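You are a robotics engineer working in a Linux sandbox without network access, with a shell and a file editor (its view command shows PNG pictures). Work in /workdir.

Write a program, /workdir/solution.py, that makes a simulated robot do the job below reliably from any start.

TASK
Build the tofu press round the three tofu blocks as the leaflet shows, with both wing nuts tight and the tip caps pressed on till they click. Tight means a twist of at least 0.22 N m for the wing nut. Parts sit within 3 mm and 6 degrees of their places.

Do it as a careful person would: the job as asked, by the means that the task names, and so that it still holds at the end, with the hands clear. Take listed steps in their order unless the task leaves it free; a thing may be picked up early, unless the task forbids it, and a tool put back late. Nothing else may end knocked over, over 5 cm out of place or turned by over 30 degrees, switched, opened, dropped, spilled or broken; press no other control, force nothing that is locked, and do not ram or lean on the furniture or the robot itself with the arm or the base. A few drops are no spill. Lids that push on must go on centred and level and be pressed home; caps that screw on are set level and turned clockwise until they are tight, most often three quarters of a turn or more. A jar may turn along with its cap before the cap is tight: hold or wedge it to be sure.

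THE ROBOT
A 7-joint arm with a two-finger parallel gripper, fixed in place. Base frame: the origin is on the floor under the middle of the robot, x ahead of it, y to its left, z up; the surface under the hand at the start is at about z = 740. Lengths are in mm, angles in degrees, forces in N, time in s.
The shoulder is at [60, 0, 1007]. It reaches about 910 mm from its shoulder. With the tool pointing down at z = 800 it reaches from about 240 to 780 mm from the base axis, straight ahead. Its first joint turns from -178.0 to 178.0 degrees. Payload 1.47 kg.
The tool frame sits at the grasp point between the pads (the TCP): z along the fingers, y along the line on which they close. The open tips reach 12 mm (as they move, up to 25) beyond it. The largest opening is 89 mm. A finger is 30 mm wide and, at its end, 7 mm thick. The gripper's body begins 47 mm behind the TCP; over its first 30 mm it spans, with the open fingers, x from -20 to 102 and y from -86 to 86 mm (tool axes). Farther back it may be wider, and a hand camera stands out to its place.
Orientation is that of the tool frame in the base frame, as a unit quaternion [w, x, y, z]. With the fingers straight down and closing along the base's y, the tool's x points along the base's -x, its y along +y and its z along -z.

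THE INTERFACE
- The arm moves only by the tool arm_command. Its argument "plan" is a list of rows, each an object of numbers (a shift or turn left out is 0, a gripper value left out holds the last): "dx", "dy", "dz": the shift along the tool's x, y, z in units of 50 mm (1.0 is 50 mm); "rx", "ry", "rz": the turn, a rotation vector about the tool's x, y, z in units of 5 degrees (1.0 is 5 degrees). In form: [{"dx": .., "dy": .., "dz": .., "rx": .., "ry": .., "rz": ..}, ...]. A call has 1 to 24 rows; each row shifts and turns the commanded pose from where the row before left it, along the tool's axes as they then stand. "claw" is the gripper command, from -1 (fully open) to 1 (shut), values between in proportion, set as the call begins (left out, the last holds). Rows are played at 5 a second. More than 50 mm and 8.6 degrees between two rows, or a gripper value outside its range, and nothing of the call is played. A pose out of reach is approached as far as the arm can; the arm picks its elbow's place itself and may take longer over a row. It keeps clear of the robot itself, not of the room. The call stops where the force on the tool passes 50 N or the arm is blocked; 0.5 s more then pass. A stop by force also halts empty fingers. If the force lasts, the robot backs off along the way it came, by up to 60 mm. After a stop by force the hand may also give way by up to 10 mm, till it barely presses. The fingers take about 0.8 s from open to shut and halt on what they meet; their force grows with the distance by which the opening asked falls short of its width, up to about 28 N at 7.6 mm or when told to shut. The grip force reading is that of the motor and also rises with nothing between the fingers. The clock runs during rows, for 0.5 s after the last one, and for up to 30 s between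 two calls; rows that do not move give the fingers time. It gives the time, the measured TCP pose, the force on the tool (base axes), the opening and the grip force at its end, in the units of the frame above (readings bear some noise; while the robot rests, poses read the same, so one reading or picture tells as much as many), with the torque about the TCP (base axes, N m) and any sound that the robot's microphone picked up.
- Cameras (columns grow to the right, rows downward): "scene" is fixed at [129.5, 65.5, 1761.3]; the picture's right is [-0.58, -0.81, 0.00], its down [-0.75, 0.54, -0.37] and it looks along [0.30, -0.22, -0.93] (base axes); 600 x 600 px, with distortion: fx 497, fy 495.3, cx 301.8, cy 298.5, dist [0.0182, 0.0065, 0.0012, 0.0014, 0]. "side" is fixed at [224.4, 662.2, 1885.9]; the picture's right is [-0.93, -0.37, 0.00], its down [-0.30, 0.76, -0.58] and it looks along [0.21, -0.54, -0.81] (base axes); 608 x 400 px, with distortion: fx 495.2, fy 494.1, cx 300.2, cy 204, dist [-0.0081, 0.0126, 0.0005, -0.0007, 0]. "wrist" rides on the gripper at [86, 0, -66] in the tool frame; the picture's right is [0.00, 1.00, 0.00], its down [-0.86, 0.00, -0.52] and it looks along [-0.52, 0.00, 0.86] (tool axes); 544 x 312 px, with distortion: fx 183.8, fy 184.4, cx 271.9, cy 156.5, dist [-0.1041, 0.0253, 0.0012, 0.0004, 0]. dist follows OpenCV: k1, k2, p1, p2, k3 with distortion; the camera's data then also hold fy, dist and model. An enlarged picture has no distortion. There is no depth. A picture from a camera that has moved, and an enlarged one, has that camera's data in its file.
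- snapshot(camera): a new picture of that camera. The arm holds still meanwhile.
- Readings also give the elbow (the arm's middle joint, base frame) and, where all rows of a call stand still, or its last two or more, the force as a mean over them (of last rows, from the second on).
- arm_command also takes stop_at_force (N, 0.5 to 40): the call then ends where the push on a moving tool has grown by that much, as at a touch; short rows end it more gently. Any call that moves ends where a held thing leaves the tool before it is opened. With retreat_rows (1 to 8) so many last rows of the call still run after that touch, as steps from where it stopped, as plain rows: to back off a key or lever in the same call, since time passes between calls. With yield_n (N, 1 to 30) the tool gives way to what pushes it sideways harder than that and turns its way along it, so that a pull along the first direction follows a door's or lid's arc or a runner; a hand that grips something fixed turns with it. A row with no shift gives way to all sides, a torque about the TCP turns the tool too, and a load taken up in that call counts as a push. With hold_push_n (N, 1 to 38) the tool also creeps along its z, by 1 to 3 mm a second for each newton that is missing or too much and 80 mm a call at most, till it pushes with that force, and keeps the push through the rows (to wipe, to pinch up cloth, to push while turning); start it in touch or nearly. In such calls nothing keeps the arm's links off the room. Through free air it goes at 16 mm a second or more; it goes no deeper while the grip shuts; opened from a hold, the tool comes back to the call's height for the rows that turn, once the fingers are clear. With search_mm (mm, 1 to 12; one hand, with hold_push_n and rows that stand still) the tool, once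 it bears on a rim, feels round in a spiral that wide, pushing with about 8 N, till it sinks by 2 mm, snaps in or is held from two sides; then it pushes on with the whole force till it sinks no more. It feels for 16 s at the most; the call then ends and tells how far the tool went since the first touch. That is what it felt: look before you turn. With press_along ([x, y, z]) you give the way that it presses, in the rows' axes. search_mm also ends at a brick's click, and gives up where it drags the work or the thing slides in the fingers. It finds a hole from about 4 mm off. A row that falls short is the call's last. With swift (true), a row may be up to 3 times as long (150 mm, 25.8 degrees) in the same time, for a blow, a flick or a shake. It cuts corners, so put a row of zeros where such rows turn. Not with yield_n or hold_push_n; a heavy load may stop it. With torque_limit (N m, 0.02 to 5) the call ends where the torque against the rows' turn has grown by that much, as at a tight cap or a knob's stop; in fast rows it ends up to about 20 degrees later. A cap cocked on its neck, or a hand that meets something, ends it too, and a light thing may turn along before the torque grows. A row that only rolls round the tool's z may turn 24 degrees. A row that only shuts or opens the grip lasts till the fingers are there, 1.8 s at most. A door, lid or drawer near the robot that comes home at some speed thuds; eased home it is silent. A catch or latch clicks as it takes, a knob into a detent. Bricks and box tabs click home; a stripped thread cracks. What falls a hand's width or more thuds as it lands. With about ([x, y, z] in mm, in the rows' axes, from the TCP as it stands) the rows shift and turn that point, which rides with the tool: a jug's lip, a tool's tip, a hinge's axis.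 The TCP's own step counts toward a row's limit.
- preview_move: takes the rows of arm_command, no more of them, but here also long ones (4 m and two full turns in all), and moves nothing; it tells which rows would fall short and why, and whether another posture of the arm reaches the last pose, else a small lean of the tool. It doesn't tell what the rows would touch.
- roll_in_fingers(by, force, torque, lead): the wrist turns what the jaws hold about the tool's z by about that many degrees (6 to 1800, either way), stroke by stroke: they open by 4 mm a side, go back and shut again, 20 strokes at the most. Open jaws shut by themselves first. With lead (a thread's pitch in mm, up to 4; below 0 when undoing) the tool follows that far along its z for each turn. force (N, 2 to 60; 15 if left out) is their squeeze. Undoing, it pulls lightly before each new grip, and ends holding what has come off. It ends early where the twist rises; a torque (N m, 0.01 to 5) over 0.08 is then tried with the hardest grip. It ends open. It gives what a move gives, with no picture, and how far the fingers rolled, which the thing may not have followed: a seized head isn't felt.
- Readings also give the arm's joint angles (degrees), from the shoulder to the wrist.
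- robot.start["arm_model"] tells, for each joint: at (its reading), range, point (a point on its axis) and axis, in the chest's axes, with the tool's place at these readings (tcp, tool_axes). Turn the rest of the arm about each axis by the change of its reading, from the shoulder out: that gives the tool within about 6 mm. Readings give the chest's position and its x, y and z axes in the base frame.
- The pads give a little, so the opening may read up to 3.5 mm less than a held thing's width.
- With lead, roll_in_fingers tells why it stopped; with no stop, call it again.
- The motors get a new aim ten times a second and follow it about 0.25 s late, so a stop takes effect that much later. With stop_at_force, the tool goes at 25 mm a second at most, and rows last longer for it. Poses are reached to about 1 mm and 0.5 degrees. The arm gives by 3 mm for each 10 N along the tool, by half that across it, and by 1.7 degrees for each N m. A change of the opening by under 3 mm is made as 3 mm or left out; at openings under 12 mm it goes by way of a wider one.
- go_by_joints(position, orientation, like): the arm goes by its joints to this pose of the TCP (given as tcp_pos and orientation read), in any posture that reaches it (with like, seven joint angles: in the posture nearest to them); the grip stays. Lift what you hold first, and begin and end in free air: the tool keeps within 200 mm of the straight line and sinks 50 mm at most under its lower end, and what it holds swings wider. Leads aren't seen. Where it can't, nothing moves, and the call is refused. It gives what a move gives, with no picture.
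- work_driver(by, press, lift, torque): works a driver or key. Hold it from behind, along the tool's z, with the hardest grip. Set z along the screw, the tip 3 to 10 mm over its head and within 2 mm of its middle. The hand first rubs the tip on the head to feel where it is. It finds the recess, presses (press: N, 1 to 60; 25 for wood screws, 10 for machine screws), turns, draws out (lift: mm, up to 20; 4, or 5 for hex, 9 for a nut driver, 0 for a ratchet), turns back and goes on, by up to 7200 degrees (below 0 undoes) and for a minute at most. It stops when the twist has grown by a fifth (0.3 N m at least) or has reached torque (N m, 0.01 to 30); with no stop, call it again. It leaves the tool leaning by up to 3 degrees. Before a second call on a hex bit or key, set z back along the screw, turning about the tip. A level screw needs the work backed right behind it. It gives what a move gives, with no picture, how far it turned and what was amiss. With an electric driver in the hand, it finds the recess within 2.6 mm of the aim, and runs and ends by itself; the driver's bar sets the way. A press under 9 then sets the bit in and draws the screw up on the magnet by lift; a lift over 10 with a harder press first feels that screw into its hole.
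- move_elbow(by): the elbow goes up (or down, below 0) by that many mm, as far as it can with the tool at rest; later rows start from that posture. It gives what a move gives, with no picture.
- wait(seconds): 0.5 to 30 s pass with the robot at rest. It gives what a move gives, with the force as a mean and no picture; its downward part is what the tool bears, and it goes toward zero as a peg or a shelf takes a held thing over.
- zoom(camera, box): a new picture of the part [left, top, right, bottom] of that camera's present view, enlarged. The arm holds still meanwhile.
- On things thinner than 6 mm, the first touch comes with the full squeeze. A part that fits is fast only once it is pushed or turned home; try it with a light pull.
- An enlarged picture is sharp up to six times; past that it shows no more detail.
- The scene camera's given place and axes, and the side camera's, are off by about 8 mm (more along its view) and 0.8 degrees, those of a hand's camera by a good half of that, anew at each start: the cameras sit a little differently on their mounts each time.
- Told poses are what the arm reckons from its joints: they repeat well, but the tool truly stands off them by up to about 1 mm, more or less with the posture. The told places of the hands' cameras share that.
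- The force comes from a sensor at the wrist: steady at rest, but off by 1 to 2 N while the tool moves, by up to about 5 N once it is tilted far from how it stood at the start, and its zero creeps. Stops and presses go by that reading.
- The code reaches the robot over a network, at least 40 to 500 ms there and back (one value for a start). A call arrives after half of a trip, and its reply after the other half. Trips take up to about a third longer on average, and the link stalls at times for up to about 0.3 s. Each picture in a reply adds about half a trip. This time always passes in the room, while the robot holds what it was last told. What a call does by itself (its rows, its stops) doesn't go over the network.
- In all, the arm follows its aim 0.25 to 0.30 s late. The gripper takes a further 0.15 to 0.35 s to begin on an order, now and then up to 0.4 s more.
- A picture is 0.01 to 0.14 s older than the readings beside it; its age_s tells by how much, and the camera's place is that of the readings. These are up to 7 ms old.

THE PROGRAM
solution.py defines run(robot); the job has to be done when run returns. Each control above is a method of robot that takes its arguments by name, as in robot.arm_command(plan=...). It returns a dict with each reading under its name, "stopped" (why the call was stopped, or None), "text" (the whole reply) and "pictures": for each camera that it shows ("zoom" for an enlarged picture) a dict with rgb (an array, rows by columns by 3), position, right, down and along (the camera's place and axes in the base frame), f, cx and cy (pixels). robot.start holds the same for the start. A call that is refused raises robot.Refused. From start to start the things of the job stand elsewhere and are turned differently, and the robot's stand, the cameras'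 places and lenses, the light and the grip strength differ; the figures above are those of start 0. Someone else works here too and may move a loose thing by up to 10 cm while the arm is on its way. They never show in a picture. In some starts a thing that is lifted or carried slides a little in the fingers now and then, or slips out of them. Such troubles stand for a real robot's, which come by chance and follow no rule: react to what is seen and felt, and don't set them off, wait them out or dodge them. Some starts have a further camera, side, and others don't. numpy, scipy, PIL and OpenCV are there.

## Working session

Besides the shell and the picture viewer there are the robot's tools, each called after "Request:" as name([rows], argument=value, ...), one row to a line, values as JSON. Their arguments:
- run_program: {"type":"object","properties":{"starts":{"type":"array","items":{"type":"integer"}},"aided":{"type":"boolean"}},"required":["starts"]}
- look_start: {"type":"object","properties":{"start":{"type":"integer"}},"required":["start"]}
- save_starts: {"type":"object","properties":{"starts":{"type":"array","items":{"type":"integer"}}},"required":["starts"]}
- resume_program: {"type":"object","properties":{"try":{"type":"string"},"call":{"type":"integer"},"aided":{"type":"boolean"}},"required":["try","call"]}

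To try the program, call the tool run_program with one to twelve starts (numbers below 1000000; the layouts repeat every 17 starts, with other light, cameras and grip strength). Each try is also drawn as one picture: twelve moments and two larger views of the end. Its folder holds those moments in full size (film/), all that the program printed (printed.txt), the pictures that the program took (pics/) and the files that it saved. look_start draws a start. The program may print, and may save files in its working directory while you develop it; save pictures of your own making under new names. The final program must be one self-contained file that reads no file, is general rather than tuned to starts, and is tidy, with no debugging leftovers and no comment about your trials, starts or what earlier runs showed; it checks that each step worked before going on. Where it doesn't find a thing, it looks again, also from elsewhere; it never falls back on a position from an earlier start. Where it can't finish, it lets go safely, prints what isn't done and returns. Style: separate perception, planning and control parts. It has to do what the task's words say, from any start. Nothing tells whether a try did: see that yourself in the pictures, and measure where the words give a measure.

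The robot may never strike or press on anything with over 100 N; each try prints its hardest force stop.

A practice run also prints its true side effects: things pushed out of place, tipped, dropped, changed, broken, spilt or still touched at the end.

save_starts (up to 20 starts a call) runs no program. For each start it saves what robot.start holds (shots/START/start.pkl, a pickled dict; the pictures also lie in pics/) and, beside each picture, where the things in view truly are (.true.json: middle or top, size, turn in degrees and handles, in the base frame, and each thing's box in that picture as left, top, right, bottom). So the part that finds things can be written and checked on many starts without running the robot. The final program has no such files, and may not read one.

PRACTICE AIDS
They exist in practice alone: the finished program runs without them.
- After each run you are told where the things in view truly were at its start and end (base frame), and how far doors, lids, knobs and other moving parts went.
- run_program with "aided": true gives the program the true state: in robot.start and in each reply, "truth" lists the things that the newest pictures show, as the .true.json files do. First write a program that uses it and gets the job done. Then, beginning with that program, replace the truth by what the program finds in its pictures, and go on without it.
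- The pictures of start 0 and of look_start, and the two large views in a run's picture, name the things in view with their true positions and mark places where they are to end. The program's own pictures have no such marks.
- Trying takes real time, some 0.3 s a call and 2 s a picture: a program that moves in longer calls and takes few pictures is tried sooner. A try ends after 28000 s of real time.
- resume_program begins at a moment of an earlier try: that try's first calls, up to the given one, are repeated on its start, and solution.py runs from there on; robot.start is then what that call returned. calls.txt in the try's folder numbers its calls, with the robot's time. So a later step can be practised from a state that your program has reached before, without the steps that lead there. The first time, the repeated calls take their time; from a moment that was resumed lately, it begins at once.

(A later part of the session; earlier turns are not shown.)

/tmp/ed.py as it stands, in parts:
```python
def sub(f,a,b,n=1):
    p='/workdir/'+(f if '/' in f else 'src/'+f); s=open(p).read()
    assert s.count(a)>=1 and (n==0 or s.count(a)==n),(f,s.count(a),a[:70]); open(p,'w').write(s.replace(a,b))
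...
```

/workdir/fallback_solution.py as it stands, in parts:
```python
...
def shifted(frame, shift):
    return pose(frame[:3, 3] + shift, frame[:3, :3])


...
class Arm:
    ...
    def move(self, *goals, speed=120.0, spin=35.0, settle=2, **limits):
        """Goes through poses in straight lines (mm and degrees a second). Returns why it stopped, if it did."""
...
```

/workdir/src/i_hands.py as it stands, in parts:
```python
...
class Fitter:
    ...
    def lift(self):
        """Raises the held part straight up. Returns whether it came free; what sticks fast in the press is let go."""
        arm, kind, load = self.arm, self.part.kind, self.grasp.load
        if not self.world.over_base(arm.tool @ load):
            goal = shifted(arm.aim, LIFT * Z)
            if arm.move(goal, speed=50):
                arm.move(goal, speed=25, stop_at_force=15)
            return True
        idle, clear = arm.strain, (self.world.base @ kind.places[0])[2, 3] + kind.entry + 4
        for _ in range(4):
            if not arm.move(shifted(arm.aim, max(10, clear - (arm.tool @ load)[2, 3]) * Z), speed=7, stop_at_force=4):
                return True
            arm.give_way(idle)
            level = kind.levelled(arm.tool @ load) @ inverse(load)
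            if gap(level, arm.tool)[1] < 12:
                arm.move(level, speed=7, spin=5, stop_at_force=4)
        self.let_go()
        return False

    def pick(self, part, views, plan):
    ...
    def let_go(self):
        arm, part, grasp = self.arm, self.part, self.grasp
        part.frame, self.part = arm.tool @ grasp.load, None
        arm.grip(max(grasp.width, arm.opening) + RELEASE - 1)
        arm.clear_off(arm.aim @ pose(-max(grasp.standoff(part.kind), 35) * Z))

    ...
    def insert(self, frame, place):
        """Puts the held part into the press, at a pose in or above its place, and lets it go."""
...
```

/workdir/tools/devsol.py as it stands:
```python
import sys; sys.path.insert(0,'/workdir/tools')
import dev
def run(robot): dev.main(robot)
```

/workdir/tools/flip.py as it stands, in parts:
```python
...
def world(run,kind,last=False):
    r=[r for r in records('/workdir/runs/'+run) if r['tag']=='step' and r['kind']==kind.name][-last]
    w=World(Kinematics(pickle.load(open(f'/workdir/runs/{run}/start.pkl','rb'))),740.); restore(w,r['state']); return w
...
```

```bash
cd /workdir && cat tools/dev.py; cat tools/mk.sh; cat tools/sb.py; cat tools/lat.py; cat solution.py; ls runs | tail -20; cat runs/040_start153/log.txt | cut -c1-220 | head -120
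```

```text
"""Development hooks: log every robot call and key step to log.txt, keep views and checkpoints."""
import os
os.environ['OMP_NUM_THREADS']=os.environ['OPENBLAS_NUM_THREADS']='1'
import sys,pickle,time,traceback
sys.path.insert(0,'/workdir/src')
import j_job,h_search,g_control,d_detect
from j_job import *
cv2.setNumThreads(1)
np.set_printoptions(suppress=True,linewidth=200,precision=2)
KINDS={k.name:k for k in LEAFLET_ORDER+(BASE,MAT,LEAFLET)}
T0=time.time(); F=None; FROM=[None]; N=[0]; B=[None]; VIEWS=[]; TRUTH=set()
def log(*a): print(*a,file=F,flush=True)
def P(f): return f"({f[0,3]:.1f} {f[1,3]:.1f} {f[2,3]:.1f} y{heading(f[:3,0]):.1f} t{angle_between(f[:3,2],Z*np.sign(f[2,2]+1e-9)):.1f}{'v' if f[2,2]<0 else ''})"
def D(a,b): d=inverse(a)@b; return f"d{d[:3,3]} r{turn_vector(d)}"
def nm(shape): return next((n for n,k in KINDS.items() if k.shape is shape),None)
def pack(v): return (cv2.imencode('.png',v.rgb)[1],v.focal,v.centre,v.tool,v.mount,v.opening,v.tint,[(nm(s),f) for s,f in v.screens[1:]])
def unpack(t):
    v=View(cv2.imdecode(t[0],1),*t[1:7]); v.screens+=[(KINDS[n].shape,f) for n,f in t[7] if n]; return v
def state():
    w=B[0].world; c=B[0].scout.camera
    return dict(table=w.table,base=w.base,mats=[f for _,f in w.mats],fix=[(nm(s),f) for s,f in w.fixtures],parts=[(p.kind.name,p.frame.copy(),p.place) for p in w.parts],mount=c.mount,tint=c.tint,told=(c.told_mount,c.told_shift),lost=B[0].lost_at,checked=B[0].tofu_checked,tried=list(w.grasps_tried))
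def restore(w,s):
    w.table,w.base=s['table'],s['base']; w.mats=[(MAT.shape,f) for f in s['mats']]; w.fixtures=[(KINDS[n].shape if n else rack_shape(),f) for n,f in s['fix']]
    w.parts=[Part(KINDS[n],f,None if p is None else next(q for q in KINDS[n].places if gap(p,q)[0]<8)) for n,f,p in s['parts']]
def record(tag,**k):
    with open('rec.pkl','ab') as f: pickle.dump(dict(tag=tag,call=N[0],views=[pack(v) for v in VIEWS],truth=set(TRUTH),**k),f)
    VIEWS.clear(); TRUTH.clear()
def records(d):
    with open(d+'/rec.pkl','rb') as f:
        while True:
            try: yield pickle.load(f)
            except (EOFError,pickle.UnpicklingError): return
class Spy:
    def __init__(s,r): s.r=r; s.start=r.start if 'arm_model' in r.start and 'wrist' in r.start['pictures'] else {**pickle.load(open('/workdir/runs/'+FROM[0]+'/start.pkl','rb')),**{k:v for k,v in r.start.items() if k!='pictures'}}; pickle.dump(dict(s.start),open('start.pkl','wb')); s.Refused=r.Refused
    def __getattr__(s,n):
        def call(**k):
            N[0]+=1
            if time.time()-T0>4200: raise RuntimeError('dev time limit')
            try: l=getattr(s.r,n)(**k)
            except s.r.Refused as e: log(f'  #{N[0]} {n} REFUSED',str(e)[:150],np.round(k.get('like',0))); raise
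            for t in (l.get('truth') or []) if n=='zoom' else []:
                if isinstance(t,dict) and 'centre' in t: TRUTH.add((t['name'],tuple(t['centre'])))
            if n!='zoom':
                o={a:round(b,2) for a,b in k.items() if isinstance(b,(int,float)) and a!='seconds'}
                snd=[f'{a}={b}' for a,b in l.items() if 'sound' in a or 'hear' in a]
                log(f"  #{N[0]} {n[:3]}{len(k.get('plan',''))or''} {o or ''} t{l['clock']:.0f} {l['tcp_pos']} F{l.get('mean force',l['wrist_force'])} T{l['torque'][2]} w{l['grip_width']} g{l['grasp_force']} {'STOP '+l['stopped'][:130] if l['stopped'] else ''} {snd or ''}".replace(', ',','))
            return l
        return call
def hook(cls,name,after,before=lambda *a,**k:None):
    f=getattr(cls,name)
    def g(*a,**k):
        t=time.process_time(); b=before(*a,**k); r=f(*a,**k); after(r,b,time.process_time()-t,*a,**k); return r
    setattr(cls,name,g)
def install():
    hook(h_search,'find',lambda r,b,t,kind,*a,**k: (r or t>2) and log(f' find {kind.name}',*[f'{P(f.frame)}{f.score:.2f}' for f in r],f'{t:.0f}s'))
    hook(h_search,'calibrate',lambda r,b,t,*a: log(f' calib {r[0].edges:.2f}',P(r[0].frame),D(CAMERA_MOUNT,r[1])),lambda v,f,*a:(VIEWS.__setitem__(slice(None),v),record('calib',frame=f)))
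    hook(h_search,'polished',lambda r,b,t,kind,f,*a: log(f' inspect {kind.name} {r.score:.2f}',P(r.frame),f'moved {kind.mismatch(f,r.frame):.1f}'))
    hook(Scout,'_collect',lambda r,b,t,s,v,c,*a: (log(f' collect {t:.0f}s'),VIEWS.__setitem__(slice(None),v),record('collect',centres=c,state=b)),lambda *a,**k:state())
    hook(Scout,'_patch_views',lambda r,b,t,s,c,*a: B[0].lost_at is not None and record('patch',centre=c,state=state()))
    hook(Camera,'align',lambda r,b,t,s,v: log(' align',D(CAMERA_MOUNT,s.told_mount),s.told_shift,'res',np.array([gap(s._tool_at(p),t)[0] for t,p in s.readings])))
    hook(Arm,'carry',lambda r,b,t,s,w,g,*a: log(' carried',r,np.round(s.joints)))
    hook(Camera,'view',lambda r,*a,**k: VIEWS.append(r))
    hook(Scout,'inspect',lambda r,b,t,s,p: record('inspect',kind=p.kind.name,before=b,frame=p.frame,state=state()),lambda s,p:p.frame)
    hook(Scout,'glance',lambda r,b,t,s,p,v: (log(' glance',None if r is None else D(p.frame,r)),record('glance',kind=p.kind.name,frame=p.frame)))
    hook(Scout,'held',lambda r,b,t,s,p,l,*a: (log(f' held {p.kind.name} {r.edges:.2f} d{r.frame[:3,3]-l[:3,3]} r{turn_vector(r.frame@inverse(l))} {t:.1f}s'),record('held',kind=p.kind.name,load=l,frame=r.frame)))
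    hook(Scout,'check_base',lambda r,b,t,s,*a: (log(' base',r is not None and D(b,r)),record('base',before=b,frame=r)),lambda s,*a:s.world.base)
    E=[]; hook(h_search,'fit_shape',lambda r,*a,**k: E.append(r.edges))
    hook(Scout,'examine',lambda r,b,t,s,p: (log(f' examine {p.kind.name} {max(E):.2f}',r is not None and f'd{(inverse(s.world.base)@r)[:3,3]-p.place[:3,3]} a{p.kind.error(r,s.world.base@p.place)[1]:.1f}'),record('examine',kind=p.kind.name,before=b,frame=b if r is None else r,place=p.place,state=state())),lambda s,p:(E.clear(),p.frame)[1])
    hook(GraspPlanner,'pick',lambda r,b,t,s,pl: log(f' plan {s.kind.name}',r and f"{P(r[0])} load{r[1].load[:3,3]} w{r[1].width} open{r[2]:.0f}",f'{t:.1f}s'))
    hook(Builder,'_build_in',lambda *a,**k:None,lambda s,kind,place: (log(f'== {kind.name} {place[:2,3]}'),record('step',kind=kind.name,state=state())))
    hook(Scout,'search',lambda *a,**k:None,lambda s,kind,near,*a: (log(f'== search {kind.name} {near}'),record('step',kind=kind.name,state=state())))
    hook(Builder,'__init__',lambda r,b,t,s,*a: B.__setitem__(0,s))
    hook(Arm,'settle_at',lambda r,b,t,s,g,*a,**k: log(' settle',D(g,s.tool)))
    hook(Fitter,'_feel_in',lambda r,b,t,s,tool,*a: log(f' feel {s.part.kind.name} h{r:.1f} calls {N[0]-b} at',apply(inverse(s.world.base)@s.arm.tool,s.grasp.load[:3,3]),'aim',apply(inverse(s.world.base)@tool,s.grasp.load[:3,3])),lambda *a:N[0])
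    hook(Arm,'give_way',lambda r,*a: r.any() and log(' gave',r))
    hook(Fitter,'tighten',lambda r,*a: log(' tight',r))
    hook(WayPlanner,'corners',lambda r,b,t,s,j,g: r is None and (log(' noway',np.round(j),P(g)),record('noway',joints=j,goal=g,state=state())))
    hook(h_search,'plan_view',lambda r,b,t,w,tg,*a,**k: r is None and log(' noview',tg))
    hook(h_search,'follow',lambda r,b,t,sh,f,*a: log(f' follow {r.edges:.2f}',D(f,r.frame)))
    def init(s,*a): Exception.__init__(s,*a); log(' SETBACK',*a)
    Setback.__init__=init
def main(robot,body=None):
    global F
    F=open('log.txt','w'); install(); t0=time.time()
    try: (body or j_job.run)(Spy(robot))
    except Exception: log(traceback.format_exc()); print(traceback.format_exc()[-300:])
    print('real',round(time.time()-t0),'cpu',round(time.process_time()),'calls',N[0],'MB',__import__('resource').getrusage(0).ru_maxrss//1024)
def resumed(d,call,then=None):
    FROM[0]=d
    rec=next(r for r in records('/workdir/runs/'+d) if r['tag']=='step' and r['call']==call)
    def body(robot):
        N[0]=call; b=Builder(robot); s=rec['state']; restore(b.world,s); c=b.scout.camera; c.mount,c.tint,(c.told_mount,c.told_shift)=s['mount'],s['tint'],s['told']
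        b.lost_at,b.tofu_checked,b.world.grasps_tried=s.get('lost',b.world.base[:3,3]),s.get('checked',True),s.get('tried',[])
        if then: return then(b)
        b.build()
    return body
def dropper(seed,names=None,share=(0.05,1),every=True):
    """Practice only: opens the fingers once per place during the carry to the press."""
    rng=np.random.default_rng(seed); done=set(); carry=Arm.carry
    def dropping(s,world,goal,part,load):
        kind,place=B[0].open_places()[0]; key=id(place) if every else kind.name
        if key in done or not world.over_base(goal@load) or (names and kind.name[:2] not in names): return carry(s,world,goal,part,load)
        done.add(key); pl=WayPlanner(world,s.opening,part,load); path=pl.low_path(s.joints,s._way(pl,goal))
        n=max(1,int(round(rng.uniform(*share)*len(path)))); w=s.opening
        if n>3: s.move(*path[:n-3],speed=150,spin=40,settle=0)
        s.move(*path[max(n-3,0):n],speed=150,spin=40,claw=1-2*(w+8)/WIDEST); s.grip(w-4 if kind is TOFU else 0)
        log(' DROP',kind.name,n,len(path),np.round(apply(inverse(world.base)@s.tool,load[:3,3]))); return False
    Arm.carry=dropping
def keep_going(b):
    """Practice only: where a place fails, skip it."""
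    skip=set(); op=b.open_places; b.open_places=lambda:[s for s in op() if id(s[1]) not in skip]
    while b.open_places():
        try: b.build()
        except Setback as e:
            k,p=b.open_places()[0]; log(' SETBACK FAILED',k.name); print('FAILED',k.name,N[0],e); b.free_hand()
            skip|={id(p) for p in k.places}
            if k in (PLATE,TOFU,LONG_WALL,SHORT_WALL,BLOCK,BAR) and any(b.world.over_base(q.frame) for q in b.world.loose(k)): return
def full(robot):
    b=Builder(robot); b.survey(); keep_going(b)
# mk.sh TRY CALL KIND : resume and build until no place of that kind is open
cat > /workdir/solution.py <<F
import sys; sys.path.insert(0,'/workdir/tools')
import dev
def then(b):
    op=b.open_places; last=dev.LEAFLET_ORDER.index(dev.$3)
    b.open_places=lambda:[s for s in op() if dev.LEAFLET_ORDER.index(s[0])<=last]
    $4
    b.build()
def run(robot): dev.main(robot,dev.resumed('$1',$2,then))
F
import sys,re,glob
AB=[('needs another grip','stage'),('has slipped','slip'),('has moved','moved'),('fingers missed the','miss'),("is out of the hand's reach",'reach'),('has slid in the fingers','slid'),('does not go in','stuck'),('is not home','nothome'),('was not found','lost'),('there is no clear way','noway'),('arm fell short','short'),('there is no room to set down the','noroom')]
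NM={'drain plate':'P','tofu block':'T','long wall':'L','short wall':'S','press block':'B','cross bar':'X','nylon washer':'W','wing nut':'N','tip cap':'C'}
for d in sorted(glob.glob(f'/workdir/runs/{sys.argv[1]}*')):
    n=0; ev=[]; kind=None; shown=None; drop=False
    for l in open(d+'/log.txt'):
        t=None
        if l.startswith('  #'):
            n=int(l[3:].split()[0])
            if 'crack' in l: t='CRACK'
            elif 'STOP' in l and not re.search('changed by as much|torque grew|left the tool',l): t='STOP'
            elif 'REFUSED' in l: t='refused'
        elif l.startswith('== '): kind=next(v for k,v in NM.items() if k in l)
        elif l.startswith(' DROP'): t='DROP'+','.join(re.findall(r'-?\d+',l.split('[')[1])); drop=True
        elif l.startswith(' SETBACK'):
            t=next((b for a,b in AB if a in l),l[9:40].strip())
            if 'base' in l: t='base'+t
            if t=='slip' and drop: t=None; drop=False
        elif 'Traceback' in l: t='CRASH'
        if t:
            if kind!=shown: ev.append([f'|{kind}',0,'']); shown=kind
            if ev and ev[-1][0]==t: ev[-1][1]+=1
            else: ev.append([t,1,n])
    print(d.split('/')[-1].replace('start',''),' '.join(f'{t}{"@" if c else ""}{n}'+(f'x{c}' if c>1 else '') for t,c,n in ev)[:int(sys.argv[2]) if len(sys.argv)>2 else 700])
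import glob,re,sys,numpy as np,collections
V=lambda l,p:np.array(re.search(p+r'\[(.*?)\]',l)[1].split(',')[:3],float); S=collections.defaultdict(list)
for d in sorted(sum((glob.glob('/workdir/runs/'+a+'*') for a in sys.argv[1:]),[])):
    try: L=open(d+'/log.txt').read().split('\n')
    except: continue
    idle=None
    for i,l in enumerate(L):
        if l.startswith(' settle'): idle=V(L[i-1],'F'); fs=[]; kind=None
        elif idle is None: continue
        elif l.startswith(' feel'): kind=l[6:l.index(' h')]
        elif 'claw' in l or 'SETBACK' in l:
            if kind: f=np.array(fs); S[kind].append((len(f),d[-3:],np.linalg.norm(f[:,:2],axis=1).max(),f[:,2].min()))
            idle=None
        elif l.startswith('  #'): fs.append(V(l,'F')-idle)
for k,v in S.items(): print(k,len(v),' '.join(f'{d}:n{n},s{s:.1f},z{z:.1f}' for n,d,s,z in v if n>9 or (n>3 and (s>1.5 or z<-1.5))))
import sys; sys.path.insert(0,'/workdir/tools')
import dev
from dev import *
def then(b):
    op=b.open_places; last=LEAFLET_ORDER.index(BAR); w,f,a=b.world,b.fitter,b.arm
    b.open_places=lambda:[s for s in op() if LEAFLET_ORDER.index(s[0])<=last]
    load=min((g.load for g in grasps_of(BAR) if g.width==28),key=lambda l:np.linalg.norm(l[:3,3]-[-40,0,30.67])+angle_between((a.tool@l)[:3,2],Z*np.sign((a.tool@l)[2,2]))); load=shifted(load,[0.09,-0.66,0]); log(P(a.tool@load))
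    put=b._put_in; feel=f._feel_in
    def first(part,place):
        b._put_in=put; f.part,f.grasp,f.closed_at=part,Grasp(load,28),28
        frame=min(alike(BAR,w.base@place,False),key=lambda g:gap(g,a.tool@load)[1])
        def once(o,n,v): pass
        def once_(o,n,v):
            def g(*x,**k): delattr(o,n); return v
            setattr(o,n,g)
        once(f,'_carry',None); once(a,'settle_at',None); once(b.scout,'check_base',w.base)
        idle=np.array([-0.47,-0.26,-1.62,-0.6]); f._feel_in=lambda t,h,i,n: feel(t,h,idle,n)
        for _ in range(3): a.move(shifted(a.aim,3*Z),speed=20)
        a.give_way(idle); f._regard(0.1); log(' now',P(part.frame))
        a.move(shifted(a.aim,3*Z),speed=20); a.give_way(idle)
        try:
            log(' lift',f.lift(),P(a.tool@f.grasp.load))
            raise Setback('test')
        finally: del f._feel_in
    b._put_in=first
    b.build()
def run(robot): dev.main(robot,dev.resumed('036_start153',605,then))
032_start145
032_start146
033_start147
033_start148
033_start149
033_start150
033_start151
033_start152
034_start153
034_start154
034_start155
034_start156
034_start157
034_start158
035_start137
036_start153
037_start153
038_start153
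039_start153
040_start153
(542.1 -77.3 874.6 y3.6 t0.2v)
== cross bar [0. 0.]
  #606 arm3  t1001 [584.5,-75.2,903.3] F[1.73,-1.12,-2.8] T-0.1 w28.4 g27.6  
  #607 arm3  t1002 [584.7,-75.2,907.2] F[-0.48,-0.53,-1.61] T-0.08 w28.4 g27.8  
  #608 arm3  t1004 [584.8,-75.2,910.0] F[0.06,-0.78,-1.9] T-0.09 w28.4 g28.0  
  #609 wai  t1005 [584.9,-75.2,910.0] F[-0.52,-0.43,-1.78] T-0.08 w28.4 g27.7  
 held cross bar 0.66 d[-0.21  0.13  1.61] r[0.03 0.14 0.21] 0.2s
 now (542.1 -77.4 881.5 y3.3 t0.1v)
  #613 arm3  t1008 [584.6,-75.1,913.2] F[0.29,-0.83,-1.99] T-0.09 w28.4 g27.7  
  #614 arm18 {'stop_at_force': 4} t1011 [583.2,-74.9,927.4] F[-0.6,0.1,-3.8] T-0.11 w28.4 g27.6 STOP stopped in row 14: the force on the tool changed by as much as was asked; the commanded pose now lies on the row's line
  #615 arm3  t1013 [583.2,-74.8,927.2] F[-2.92,-0.33,-1.31] T-0.06 w28.1 g27.5  
  #616 arm3  t1014 [583.0,-74.2,927.2] F[0.53,-0.87,-1.26] T0.05 w28.1 g28.5  
  #617 arm3  t1015 [582.8,-74.3,926.9] F[2.76,-0.01,-0.61] T-0.06 w28.1 g28.1  
  #618 arm3  t1017 [582.8,-74.3,926.9] F[0.91,-0.36,-1.77] T-0.04 w28.1 g28.2  
  #619 arm3  t1018 [582.8,-74.1,926.9] F[-2.36,0.29,-1.9] T-0.21 w28.1 g27.9  
 gave [-0.89  0.93 -1.81 -0.16]
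  #620 arm3 {'stop_at_force': 4} t1020 [582.8,-74.1,926.9] F[-2.64,0.43,-1.95] T-0.2 w28.1 g27.4  
  #621 arm10 {'stop_at_force': 4} t1021 [582.8,-73.7,927.1] F[-0.7,-0.3,-3.7] T-0.07 w28.1 g27.6 STOP stopped in row 4: the force on the tool changed by as much as was asked; the commanded pose now lies on the row's line
  #622 arm3  t1022 [583.2,-74.4,926.4] F[-2.54,0.41,-1.3] T-0.17 w28.1 g27.7  
  #623 arm3  t1024 [583.0,-73.5,926.6] F[0.74,-0.8,-1.81] T0.02 w28.1 g27.8  
  #624 arm3  t1025 [583.0,-73.5,926.6] F[1.56,-0.75,-1.73] T0.03 w28.1 g27.7  
  #625 arm3  t1027 [582.9,-73.1,925.9] F[0.08,0.32,-1.28] T-0.07 w28.1 g28.0  
  #626 arm3  t1028 [582.8,-73.0,925.9] F[-0.14,-0.26,-2.19] T-0.05 w28.1 g28.1  
 gave [-0.99  0.53 -1.71  0.24]
  #627 arm3 {'stop_at_force': 4} t1030 [583.0,-73.1,926.0] F[-0.14,-0.25,-2.52] T-0.02 w28.1 g27.9  
  #628 arm10 {'stop_at_force': 4} t1031 [583.0,-73.0,926.1] F[0.1,-0.4,-3.3] T-0.02 w28.1 g28.5 STOP stopped in row 4: the force on the tool changed by as much as was asked; the commanded pose now lies on the row's line,
  #629 arm3  t1032 [583.0,-73.0,925.6] F[-0.69,-0.31,-0.63] T-0.01 w28.1 g28.0  
  #630 arm3  t1034 [583.0,-73.0,925.6] F[-0.22,-0.26,-0.84] T-0.03 w28.1 g28.1  
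  #631 arm3  t1035 [583.1,-72.5,925.7] F[2.09,-0.56,-2.35] T-0.06 w28.1 g27.7  
  #632 arm3  t1037 [583.1,-72.5,925.6] F[0.24,-0.22,-2.22] T-0.03 w28.1 g27.6  
  #633 arm3  t1038 [583.1,-72.5,925.7] F[-0.14,-0.18,-2.44] T-0.04 w28.1 g28.1  
 gave [-0.19  0.43 -1.31  0.69]
  #634 arm3 {'stop_at_force': 4} t1039 [583.1,-72.5,925.7] F[-0.19,-0.18,-2.48] T-0.04 w28.1 g28.5  
  #635 arm10 {'stop_at_force': 4} t1041 [583.2,-72.4,925.7] F[0.1,-0.1,-3.2] T-0.02 w28.1 g27.9 STOP stopped in row 4: the force on the tool changed by as much as was asked; the commanded pose now lies on the row's line,
  #636 arm3  t1042 [583.2,-72.5,925.4] F[-0.74,-0.25,-0.62] T-0.04 w28.1 g28.2  
  #637 arm3  t1044 [583.1,-72.0,925.7] F[1.24,-0.56,-2.17] T-0.03 w28.1 g28.5  
  #638 arm3  t1045 [583.1,-72.1,925.7] F[0.03,-0.04,-2.33] T-0.05 w28.1 g27.9  
  #639 arm3  t1046 [583.1,-72.1,925.7] F[-0.06,-0.08,-2.41] T-0.05 w28.1 g27.6  
  #640 arm3  t1048 [582.8,-70.8,925.6] F[1.72,0.28,-2.64] T-0.1 w28.1 g28.1  
 gave [-0.19  0.73 -1.21  0.66]
  #641 arm3 {'stop_at_force': 4} t1049 [582.6,-70.7,925.5] F[0.58,0.1,-2.17] T-0.03 w28.1 g27.5  
  #642 arm1 {'claw': 0.19} t1051 [582.7,-70.8,925.6] F[-0.27,-0.24,-0.31] T-0.06 w36.4 g0.0  
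  #643 arm6  t1053 [585.1,-70.8,960.7] F[-0.5,-0.06,0.36] T-0.05 w36.4 g0.0  
 lift False (542.5 -74.4 932.0 y5.3 t0.2v)
 SETBACK test
  #644 go_  t1055 [498.5,66.8,1110.0] F[-0.5,-0.2,0.5] T-0.02 w36.4 g0.0  
  #645 arm1 {'claw': -1.0} t1057 [498.6,66.4,1110.2] F[-0.71,-0.19,0.71] T0.0 w88.4 g0.1  
  #646 wai  t1058 [498.6,66.4,1110.2] F[-0.86,-0.1,0.75] T0.0 w88.4 g0.1  
  #651 go_  t1064 [388.7,-120.1,1106.3] F[-0.5,-0.6,0.1] T-0.02 w88.4 g0.0  
  #652 wai  t1065 [388.9,-120.1,1106.2] F[-0.52,-0.69,0.39] T-0.03 w88.4 g0.0  
  #657 go_  t1069 [455.8,-200.0,1110.5] F[-0.5,-0.6,0.4] T-0.05 w88.4 g0.1  
  #658 wai  t1070 [455.7,-199.9,1110.4] F[-0.57,-0.62,0.51] T-0.05 w88.4 g0.1  
 follow 0.45 d[-0.2  -0.12 -0.33] r[ 0.   -0.    0.04]
== cross bar [0. 0.]
  #663 go_  t1081 [519.5,0.1,1086.8] F[-0.8,0.0,0.1] T0.0 w88.4 g0.0  
  #664 wai  t1082 [519.5,-0.3,1086.6] F[-0.63,0.07,0.46] T-0.02 w88.4 g0.0  
  #666 go_  t1085 [430.5,-123.4,1062.0] F[-0.8,-0.8,1.0] T-0.02 w88.4 g0.1  
  #667 wai  t1086 [430.9,-122.9,1062.0] F[-0.58,-0.78,0.82] T-0.01 w88.4 g0.1  
 inspect cross bar 0.54 (541.2 -74.0 889.2 y-174.7 t35.8) moved 79.0
 plan cross bar (537.4 -62.6 905.8 y5.3 t35.8v) load[ 0.   -0.   20.56] w28 open42 0.2s
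  #669 arm1 {'claw': 0.05} t1090 [430.8,-122.9,1062.0] F[-0.55,-0.8,0.81] T-0.01 w41.6 g0.1  
  #670 go_  t1093 [533.9,-51.6,950.9] F[-0.8,-0.2,0.6] T0.03 w41.6 g0.1  
  #671 go_  t1094 [533.9,-52.0,922.2] F[-0.8,-0.1,0.7] T0.03 w41.6 g0.0  
  #672 wai  t1095 [533.9,-51.8,921.9] F[-0.74,-0.04,0.76] T0.02 w41.6 g0.0  
 glance d[0.15 0.15 0.14] r[-0.01  0.03  0.06]
  #674 arm3 {'stop_at_force': 4} t1097 [535.7,-59.3,910.6] F[-1.0,-0.2,0.7] T0.05 w41.6 g0.1  
  #675 arm6 {'stop_at_force': 4} t1099 [537.4,-62.8,906.0] F[-0.71,-0.1,0.71] T0.02 w41.6 g0.0  
  #676 arm1 {'claw': 1.0} t1101 [537.7,-62.5,908.9] F[-1.79,2.71,2.73] T-0.01 w0.0 g19.6  
  #677 arm1 {'claw': 0.05} t1103 [538.1,-62.7,908.7] F[-1.21,-0.71,2.06] T0.04 w42.4 g0.1  
  #678 arm4  t1105 [533.3,-51.1,921.3] F[-0.98,-0.12,0.95] T0.04 w42.4 g0.0  
 SETBACK the fingers missed the cross bar
  #679 go_  t1106 [498.1,65.8,1110.5] F[-0.7,-0.4,0.7] T0.0 w42.4 g0.1  
  #680 arm1 {'claw': -1.0} t1108 [498.4,65.6,1110.2] F[-0.64,-0.29,0.66] T-0.01 w88.4 g0.1  
  #681 wai  t1109 [498.4,65.6,1110.2] F[-0.63,-0.26,0.68] T0.01 w88.4 g0.0  
  #686 go_  t1115 [388.8,-119.5,1106.2] F[-0.9,-1.0,0.5] T-0.01 w88.4 g0.0  
  #687 wai  t1116 [389.4,-120.2,1106.3] F[-0.72,-0.95,0.75] T-0.02 w88.4 g0.0  
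  #692 go_  t1120 [455.5,-199.6,1110.2] F[-0.5,-0.8,0.2] T-0.04 w88.4 g0.1  
  #693 wai  t1122 [455.5,-199.4,1110.4] F[-0.57,-0.81,0.45] T-0.04 w88.4 g0.1  
 follow 0.44 d[-0.01 -0.41 -0.02] r[ 0.   -0.    0.05]
== cross bar [0. 0.]
  #698 go_  t1129 [431.9,-122.7,1054.7] F[-0.7,-1.0,0.5] T0.0 w88.4 g0.0  
  #699 wai  t1130 [432.1,-123.1,1055.0] F[-0.8,-0.99,0.46] T-0.03 w88.4 g0.1  
  #701 go_  t1133 [520.8,0.2,1078.5] F[-0.6,-0.1,0.3] T-0.02 w88.4 g0.0  
  #702 wai  t1134 [520.5,-0.2,1078.4] F[-0.8,-0.17,0.5] T0.01 w88.4 g0.1  
 inspect cross bar 0.47 (541.1 -77.3 888.7 y-176.5 t36.2) moved 7.4
 plan cross bar (561.4 -64.2 909.1 y3.5 t36.2v) load[-24.    -0.    20.56] w28 open42 0.0s
  #704 arm1 {'claw': 0.05} t1138 [520.5,-0.2,1078.4] F[-0.8,-0.15,0.44] T-0.01 w42.0 g0.0  
  #705 go_  t1140 [557.3,-53.0,924.8] F[-0.7,0.0,0.7] T0.02 w42.0 g0.1  
  #706 wai  t1141 [558.5,-52.8,924.7] F[-0.87,-0.19,0.66] T0.04 w42.0 g0.1  
 glance d[0.05 0.01 0.01] r[ 0.   -0.   -0.01]
  #708 arm3 {'stop_at_force': 4} t1142 [561.1,-61.0,914.0] F[-0.8,-0.2,0.9] T0.03 w42.0 g0.0  
  #709 arm6 {'stop_at_force': 4} t1144 [561.8,-64.3,909.5] F[-1.01,-0.11,0.72] T0.03 w42.0 g0.0  
  #710 arm1 {'claw': 1.0} t1146 [563.4,-53.5,913.1] F[-2.32,5.45,0.77] T0.05 w0.0 g20.1 STOP stopped in row 1: the force on the tool passed its limit at 67 N (the readings are from after the stop); the commanded pose is 
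  #711 wai  t1148 [563.6,-52.7,913.3] F[-0.92,-0.29,0.48] T0.04 w0.0 g20.4  
  #712 arm1 {'claw': 0.05} t1149 [563.0,-52.4,913.7] F[-1.1,-0.41,1.05] T0.03 w41.6 g0.0  
  #713 arm4  t1151 [558.0,-52.1,925.3] F[-0.97,-0.13,0.57] T0.04 w41.6 g0.1  
 SETBACK the fingers missed the cross bar
  #714 go_  t1152 [498.3,66.0,1110.9] F[-1.3,-0.3,0.6] T0.03 w41.6 g0.1  
  #715 arm1 {'claw': -1.0} t1154 [498.5,66.2,1110.5] F[-0.83,-0.33,0.41] T0.0 w88.8 g0.0  
  #716 wai  t1155 [498.5,66.2,1110.6] F[-0.82,-0.33,0.43] T0.02 w88.8 g0.1  
  #721 go_  t1161 [388.9,-120.7,1105.8] F[-0.8,-0.7,0.5] T-0.04 w88.8 g0.0  
  #722 wai  t1162 [389.0,-120.7,1106.0] F[-0.9,-0.59,0.57] T-0.04 w88.8 g0.1  
  #727 go_  t1166 [455.8,-199.7,1109.9] F[-0.7,-1.1,0.4] T-0.03 w88.8 g0.1  
  #728 wai  t1168 [455.8,-199.7,1110.1] F[-0.81,-0.73,0.61] T-0.04 w88.8 g0.0  
 follow 0.44 d[-0.37 -0.71 -0.18] r[ 0.   -0.    0.02]
== cross bar [0. 0.]
 SETBACK the cross bar has moved
  #733 go_  t1177 [498.1,66.2,1110.7] F[-0.4,-0.7,0.9] T0.0 w88.8 g0.0  
  #734 wai  t1179 [498.3,65.9,1110.7] F[-0.86,-0.44,0.41] T0.02 w88.8 g0.1  
  #739 go_  t1184 [388.9,-119.8,1106.6] F[-0.7,-0.8,0.4] T-0.01 w88.8 g0.2  
  #740 wai  t1185 [389.1,-119.8,1106.5] F[-0.63,-0.9,0.57] T-0.01 w88.8 g0.1  
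  #745 go_  t1190 [455.9,-199.4,1109.9] F[-0.6,-0.9,0.9] T-0.02 w88.8 g0.0  
  #746 wai  t1191 [455.9,-199.5,1110.1] F[-0.66,-0.84,0.72] T-0.02 w88.8 g0.0  
 follow 0.44 d[-0.15 -0.61 -0.2 ] r[ 0.   -0.    0.03]
== search cross bar [541.08 -77.31 888.66]
  #751 go_  t1201 [525.1,-4.6,1037.0] F[-0.6,-0.2,0.7] T0.0 w88.8 g0.0  
  #752 wai  t1202 [525.1,-4.6,1037.0] F[-0.72,-0.3,0.6] T0.01 w88.8 g0.1  
  #754 go_  t1205 [431.9,-124.1,1012.3] F[-1.1,-1.0,0.3] T-0.01 w88.8 g0.1  
  #755 wai  t1206 [431.9,-124.2,1012.3] F[-0.94,-0.96,0.38] T0.0 w88.8 g0.1  
  #757 go_  t1209 [426.4,-14.9,1003.0] F[-1.1,-0.9,0.4] T0.07 w88.8 g0.1  
```

```bash
cd /workdir && cat > /tmp/e1.py <<'E'
import sys; sys.path.insert(0,'/workdir/tools')
from ed import *
sub('i_hands.py','''        idle, clear = arm.strain, (self.world.base @ kind.places[0])[2, 3] + kind.entry + 4
        for _ in range(4):
            if not arm.move(shifted(arm.aim, max(10, clear - (arm.tool @ load)[2, 3]) * Z), speed=7, stop_at_force=4):
                return True
''','''        idle, start, clear = arm.strain, arm.aim, (self.world.base @ kind.places[0])[2, 3] + kind.entry + 4
        for pull in (7, 9, 11, 13):
            if not arm.move(shifted(arm.aim, max(10, clear - (arm.tool @ load)[2, 3]) * Z), speed=7, stop_at_force=pull):
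                return True
''')
sub('i_hands.py','''                arm.move(level, speed=7, spin=5, stop_at_force=4)
        self.let_go()
''','''                arm.move(level, speed=7, spin=5, stop_at_force=4)
        arm.move(start, speed=7, spin=5, stop_at_force=4)
        self.let_go()
''')
E
cat tools/ed.py; python /tmp/e1.py; sed -n 62,86p src/i_hands.py
```

```text
def sub(f,a,b,n=1):
    p='/workdir/'+(f if '/' in f else 'src/'+f); s=open(p).read()
    assert s.count(a)>=1 and (n==0 or s.count(a)==n),(f,s.count(a),a[:70]); open(p,'w').write(s.replace(a,b))
def between(f,a,b,new):
    p='/workdir/'+(f if '/' in f else 'src/'+f); s=open(p).read()
    assert s.count(a)==1,(f,s.count(a),a); i=s.index(a); j=s.index(b,i+1) if b else len(s); open(p,'w').write(s[:i]+new+s[j:])
        raise Setback(f"the {self.part.kind.name} can't be carried")

    def lift(self):
        """Raises the held part straight up. Returns whether it came free; what sticks fast in the press is let go."""
        arm, kind, load = self.arm, self.part.kind, self.grasp.load
        if not self.world.over_base(arm.tool @ load):
            goal = shifted(arm.aim, LIFT * Z)
            if arm.move(goal, speed=50):
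                arm.move(goal, speed=25, stop_at_force=15)
            return True
        idle, start, clear = arm.strain, arm.aim, (self.world.base @ kind.places[0])[2, 3] + kind.entry + 4
        for pull in (7, 9, 11, 13):
            if not arm.move(shifted(arm.aim, max(10, clear - (arm.tool @ load)[2, 3]) * Z), speed=7, stop_at_force=pull):
                return True
            arm.give_way(idle)
            level = kind.levelled(arm.tool @ load) @ inverse(load)
            if gap(level, arm.tool)[1] < 12:
                arm.move(level, speed=7, spin=5, stop_at_force=4)
        arm.move(start, speed=7, spin=5, stop_at_force=4)
        self.let_go()
        return False

    def pick(self, part, views, plan):
        arm = self.arm
        tool, grasp, opening = plan
```

Request:
resume_program(try="034_start153", call=636)

```text
start 153: the program ran to its end; ended at 1130 s after 86 calls; force stops 0; side effects: none; picture: runs/041_start153/film.png
truly, at the start (base frame, mm): tofu press base middle [543.0, -77.0, 815.0], turned 3.0 degrees; drain plate middle [488.0, -255.0, 755.0], turned -90.0 degrees; tofu block middle [594.0, -314.0, 771.0], turned 104.0 degrees; tofu block middle [750.0, -271.0, 761.0], turned -149.0 degrees; tofu block middle [604.0, -460.0, 761.0], turned -114.0 degrees; long wall middle [513.0, 210.0, 780.0], turned -88.0 degrees; short wall middle [393.0, 206.0, 780.0], turned -88.0 degrees; long wall middle [573.0, 213.0, 780.0], turned -88.0 degrees; short wall middle [453.0, 208.0, 780.0], turned -88.0 degrees; press block middle [422.0, -466.0, 762.0], turned 142.0 degrees; cross bar middle [300.0, 175.0, 760.0], turned 107.0 degrees; nylon washer middle [445.0, -342.0, 754.0], turned 37.0 degrees;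 nylon washer middle [299.0, -349.0, 754.0], turned 161.0 degrees; wing nut middle [303.0, -450.0, 752.0], turned 85.0 degrees; tip cap middle [326.0, -268.0, 758.0], turned 117.0 degrees; wing nut middle [391.0, -278.0, 760.0], turned 176.0 degrees
truly, at the end (base frame, mm): tofu press base middle [543.0, -77.0, 815.0], turned 3.0 degrees; long wall middle [545.0, -111.0, 786.0], turned -177.0 degrees; short wall middle [485.0, -80.0, 786.0], turned 93.0 degrees; long wall middle [541.0, -43.0, 786.0], turned -177.0 degrees; short wall middle [600.0, -74.0, 786.0], turned 93.0 degrees; press block middle [543.0, -77.0, 824.0], turned -177.0 degrees; cross bar middle [543.0, -77.0, 846.0], turned 3.0 degrees; nylon washer middle [445.0, -342.0, 754.0], turned 37.0 degrees; nylon washer middle [299.0, -349.0, 754.0], turned 161.0 degrees; wing nut middle [302.0, -450.0, 752.0], turned 85.0 degrees; tip cap middle [326.0, -268.0, 758.0], turned 117.0 degrees; wing nut middle [391.0, -278.0, 760.0], turned 176.0 degrees; tip cap middle [318.0, -398.0, 758.0], turned 6.0 degrees; tofu press leaflet middle [804.0, 10.0, 873.0], turned -94.0 degrees; drying board middle [458.0, 208.0, 751.0], turned -88.0 degrees; drying board middle [453.0, -310.0, 745.0], turned -90.0 degrees
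real 112 cpu 11 calls 691 MB 172
```

```bash
cd /workdir && cut -c1-200 runs/041_start153/log.txt | head -40; cp tools/devsol.py solution.py
```

```text
(542.1 -77.3 874.6 y3.6 t0.2v)
== cross bar [0. 0.]
  #606 arm3  t1001 [584.5,-75.2,903.3] F[1.73,-1.12,-2.81] T-0.1 w28.4 g27.6  
  #607 arm3  t1002 [584.7,-75.2,906.9] F[-0.31,-0.45,-1.45] T-0.08 w28.4 g28.2  
  #608 arm3  t1004 [584.8,-75.1,910.2] F[0.18,-0.72,-2.01] T-0.09 w28.4 g28.0  
  #609 wai  t1005 [584.8,-75.1,910.2] F[-0.57,-0.6,-1.6] T-0.08 w28.4 g28.0  
 held cross bar 0.64 d[-0.19  0.14  1.68] r[0.03 0.22 0.21] 0.1s
 now (542.0 -77.3 881.6 y3.4 t0.1v)
  #613 arm3  t1008 [584.6,-75.1,912.2] F[1.95,-1.54,-2.9] T-0.11 w28.4 g27.5  
  #614 arm3  t1009 [584.6,-75.2,912.5] F[-0.27,-0.76,-1.87] T-0.09 w28.4 g27.9  
 gave [ 2.42 -1.28 -1.28 -0.52]
  #615 arm18 {'stop_at_force': 7} t1013 [585.0,-75.3,934.7] F[-0.42,-0.12,-1.7] T-0.06 w28.4 g27.5  
 lift True (542.3 -77.6 906.0 y3.5 t0.2v)
 SETBACK test
  #616 arm10 {'stop_at_force': 7} t1016 [585.1,-75.4,944.5] F[-0.43,-0.2,-1.6] T-0.06 w28.4 g27.7  
  #617 arm24  t1022 [572.8,-284.3,810.6] F[-0.4,0.0,-1.6] T-0.06 w28.4 g27.8  
  #618 arm2  t1023 [572.8,-284.2,810.5] F[-0.42,-0.18,-1.65] T-0.06 w28.4 g28.2  
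 carried True [ -6.  40. -29.  91.  22.  60. -12.]
  #619 wai  t1024 [572.8,-284.2,810.5] F[-0.39,-0.18,-1.67] T-0.06 w28.4 g27.5  
 held cross bar 0.47 d[-0.03  0.08  0.  ] r[-0.    0.09 -0.04] 0.1s
  #623 arm4 {'stop_at_force': 2.5} t1027 [572.2,-284.0,791.4] F[-0.1,-0.1,-1.5] T-0.06 w28.4 g27.9  
  #624 arm6 {'stop_at_force': 2.5} t1029 [571.8,-283.9,786.3] F[0.1,-0.06,0.7] T-0.05 w28.4 g28.3 STOP stopped in row 6: the force on the tool changed by as much as was asked; the commanded pose now l
  #625 arm1 {'claw': 0.18} t1031 [572.2,-284.1,786.7] F[-0.51,0.01,0.04] T-0.05 w36.4 g0.1  
  #626 arm6  t1033 [575.8,-285.9,820.8] F[-0.32,-0.03,0.35] T-0.07 w36.9 g0.0  
  #627 go_  t1035 [498.4,66.3,1110.9] F[-1.0,-0.3,0.9] T0.01 w36.4 g0.0  
  #628 arm1 {'claw': -1.0} t1037 [498.6,66.5,1110.6] F[-0.73,-0.15,0.5] T-0.02 w88.4 g0.0  
  #629 wai  t1038 [498.6,66.4,1110.6] F[-0.71,-0.14,0.52] T-0.01 w88.4 g0.1  
  #634 go_  t1043 [389.1,-119.7,1106.1] F[-0.3,-0.7,0.5] T-0.02 w88.4 g0.0  
  #635 wai  t1045 [389.2,-119.7,1106.3] F[-0.59,-0.72,0.5] T-0.02 w88.4 g0.1  
  #640 go_  t1049 [456.4,-200.2,1110.4] F[-0.8,-0.6,0.5] T-0.06 w88.4 g0.0  
  #641 wai  t1050 [456.2,-199.9,1110.4] F[-0.7,-0.68,0.47] T-0.05 w88.4 g0.0  
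 follow 0.64 d[-0.12 -0.16 -0.3 ] r[ 0.   -0.    0.03]
== cross bar [0. 0.]
  #646 go_  t1059 [406.9,-253.0,916.2] F[-1.0,-0.8,0.9] T0.01 w88.4 g0.0  
  #647 wai  t1061 [407.1,-252.7,915.9] F[-0.85,-0.74,0.72] T0.01 w88.4 g0.0  
  #649 go_  t1063 [552.3,-203.4,951.8] F[-0.4,0.2,0.4] T-0.03 w88.4 g0.0  
  #650 wai  t1065 [551.9,-203.5,951.6] F[-0.4,0.22,0.41] T-0.03 w88.4 g0.0  
 inspect cross bar 0.43 (535.4 -262.9 757.1 y149.8 t0.0) moved 1.7
 find cross bar (535.4 -262.9 757.0 y-30.2 t0.0)0.43 2s
 plan cross bar (535.4 -262.9 777.4 y-30.2 t0.0v) load[ 0.   -0.   20.56] w28 open42 0.1s
```

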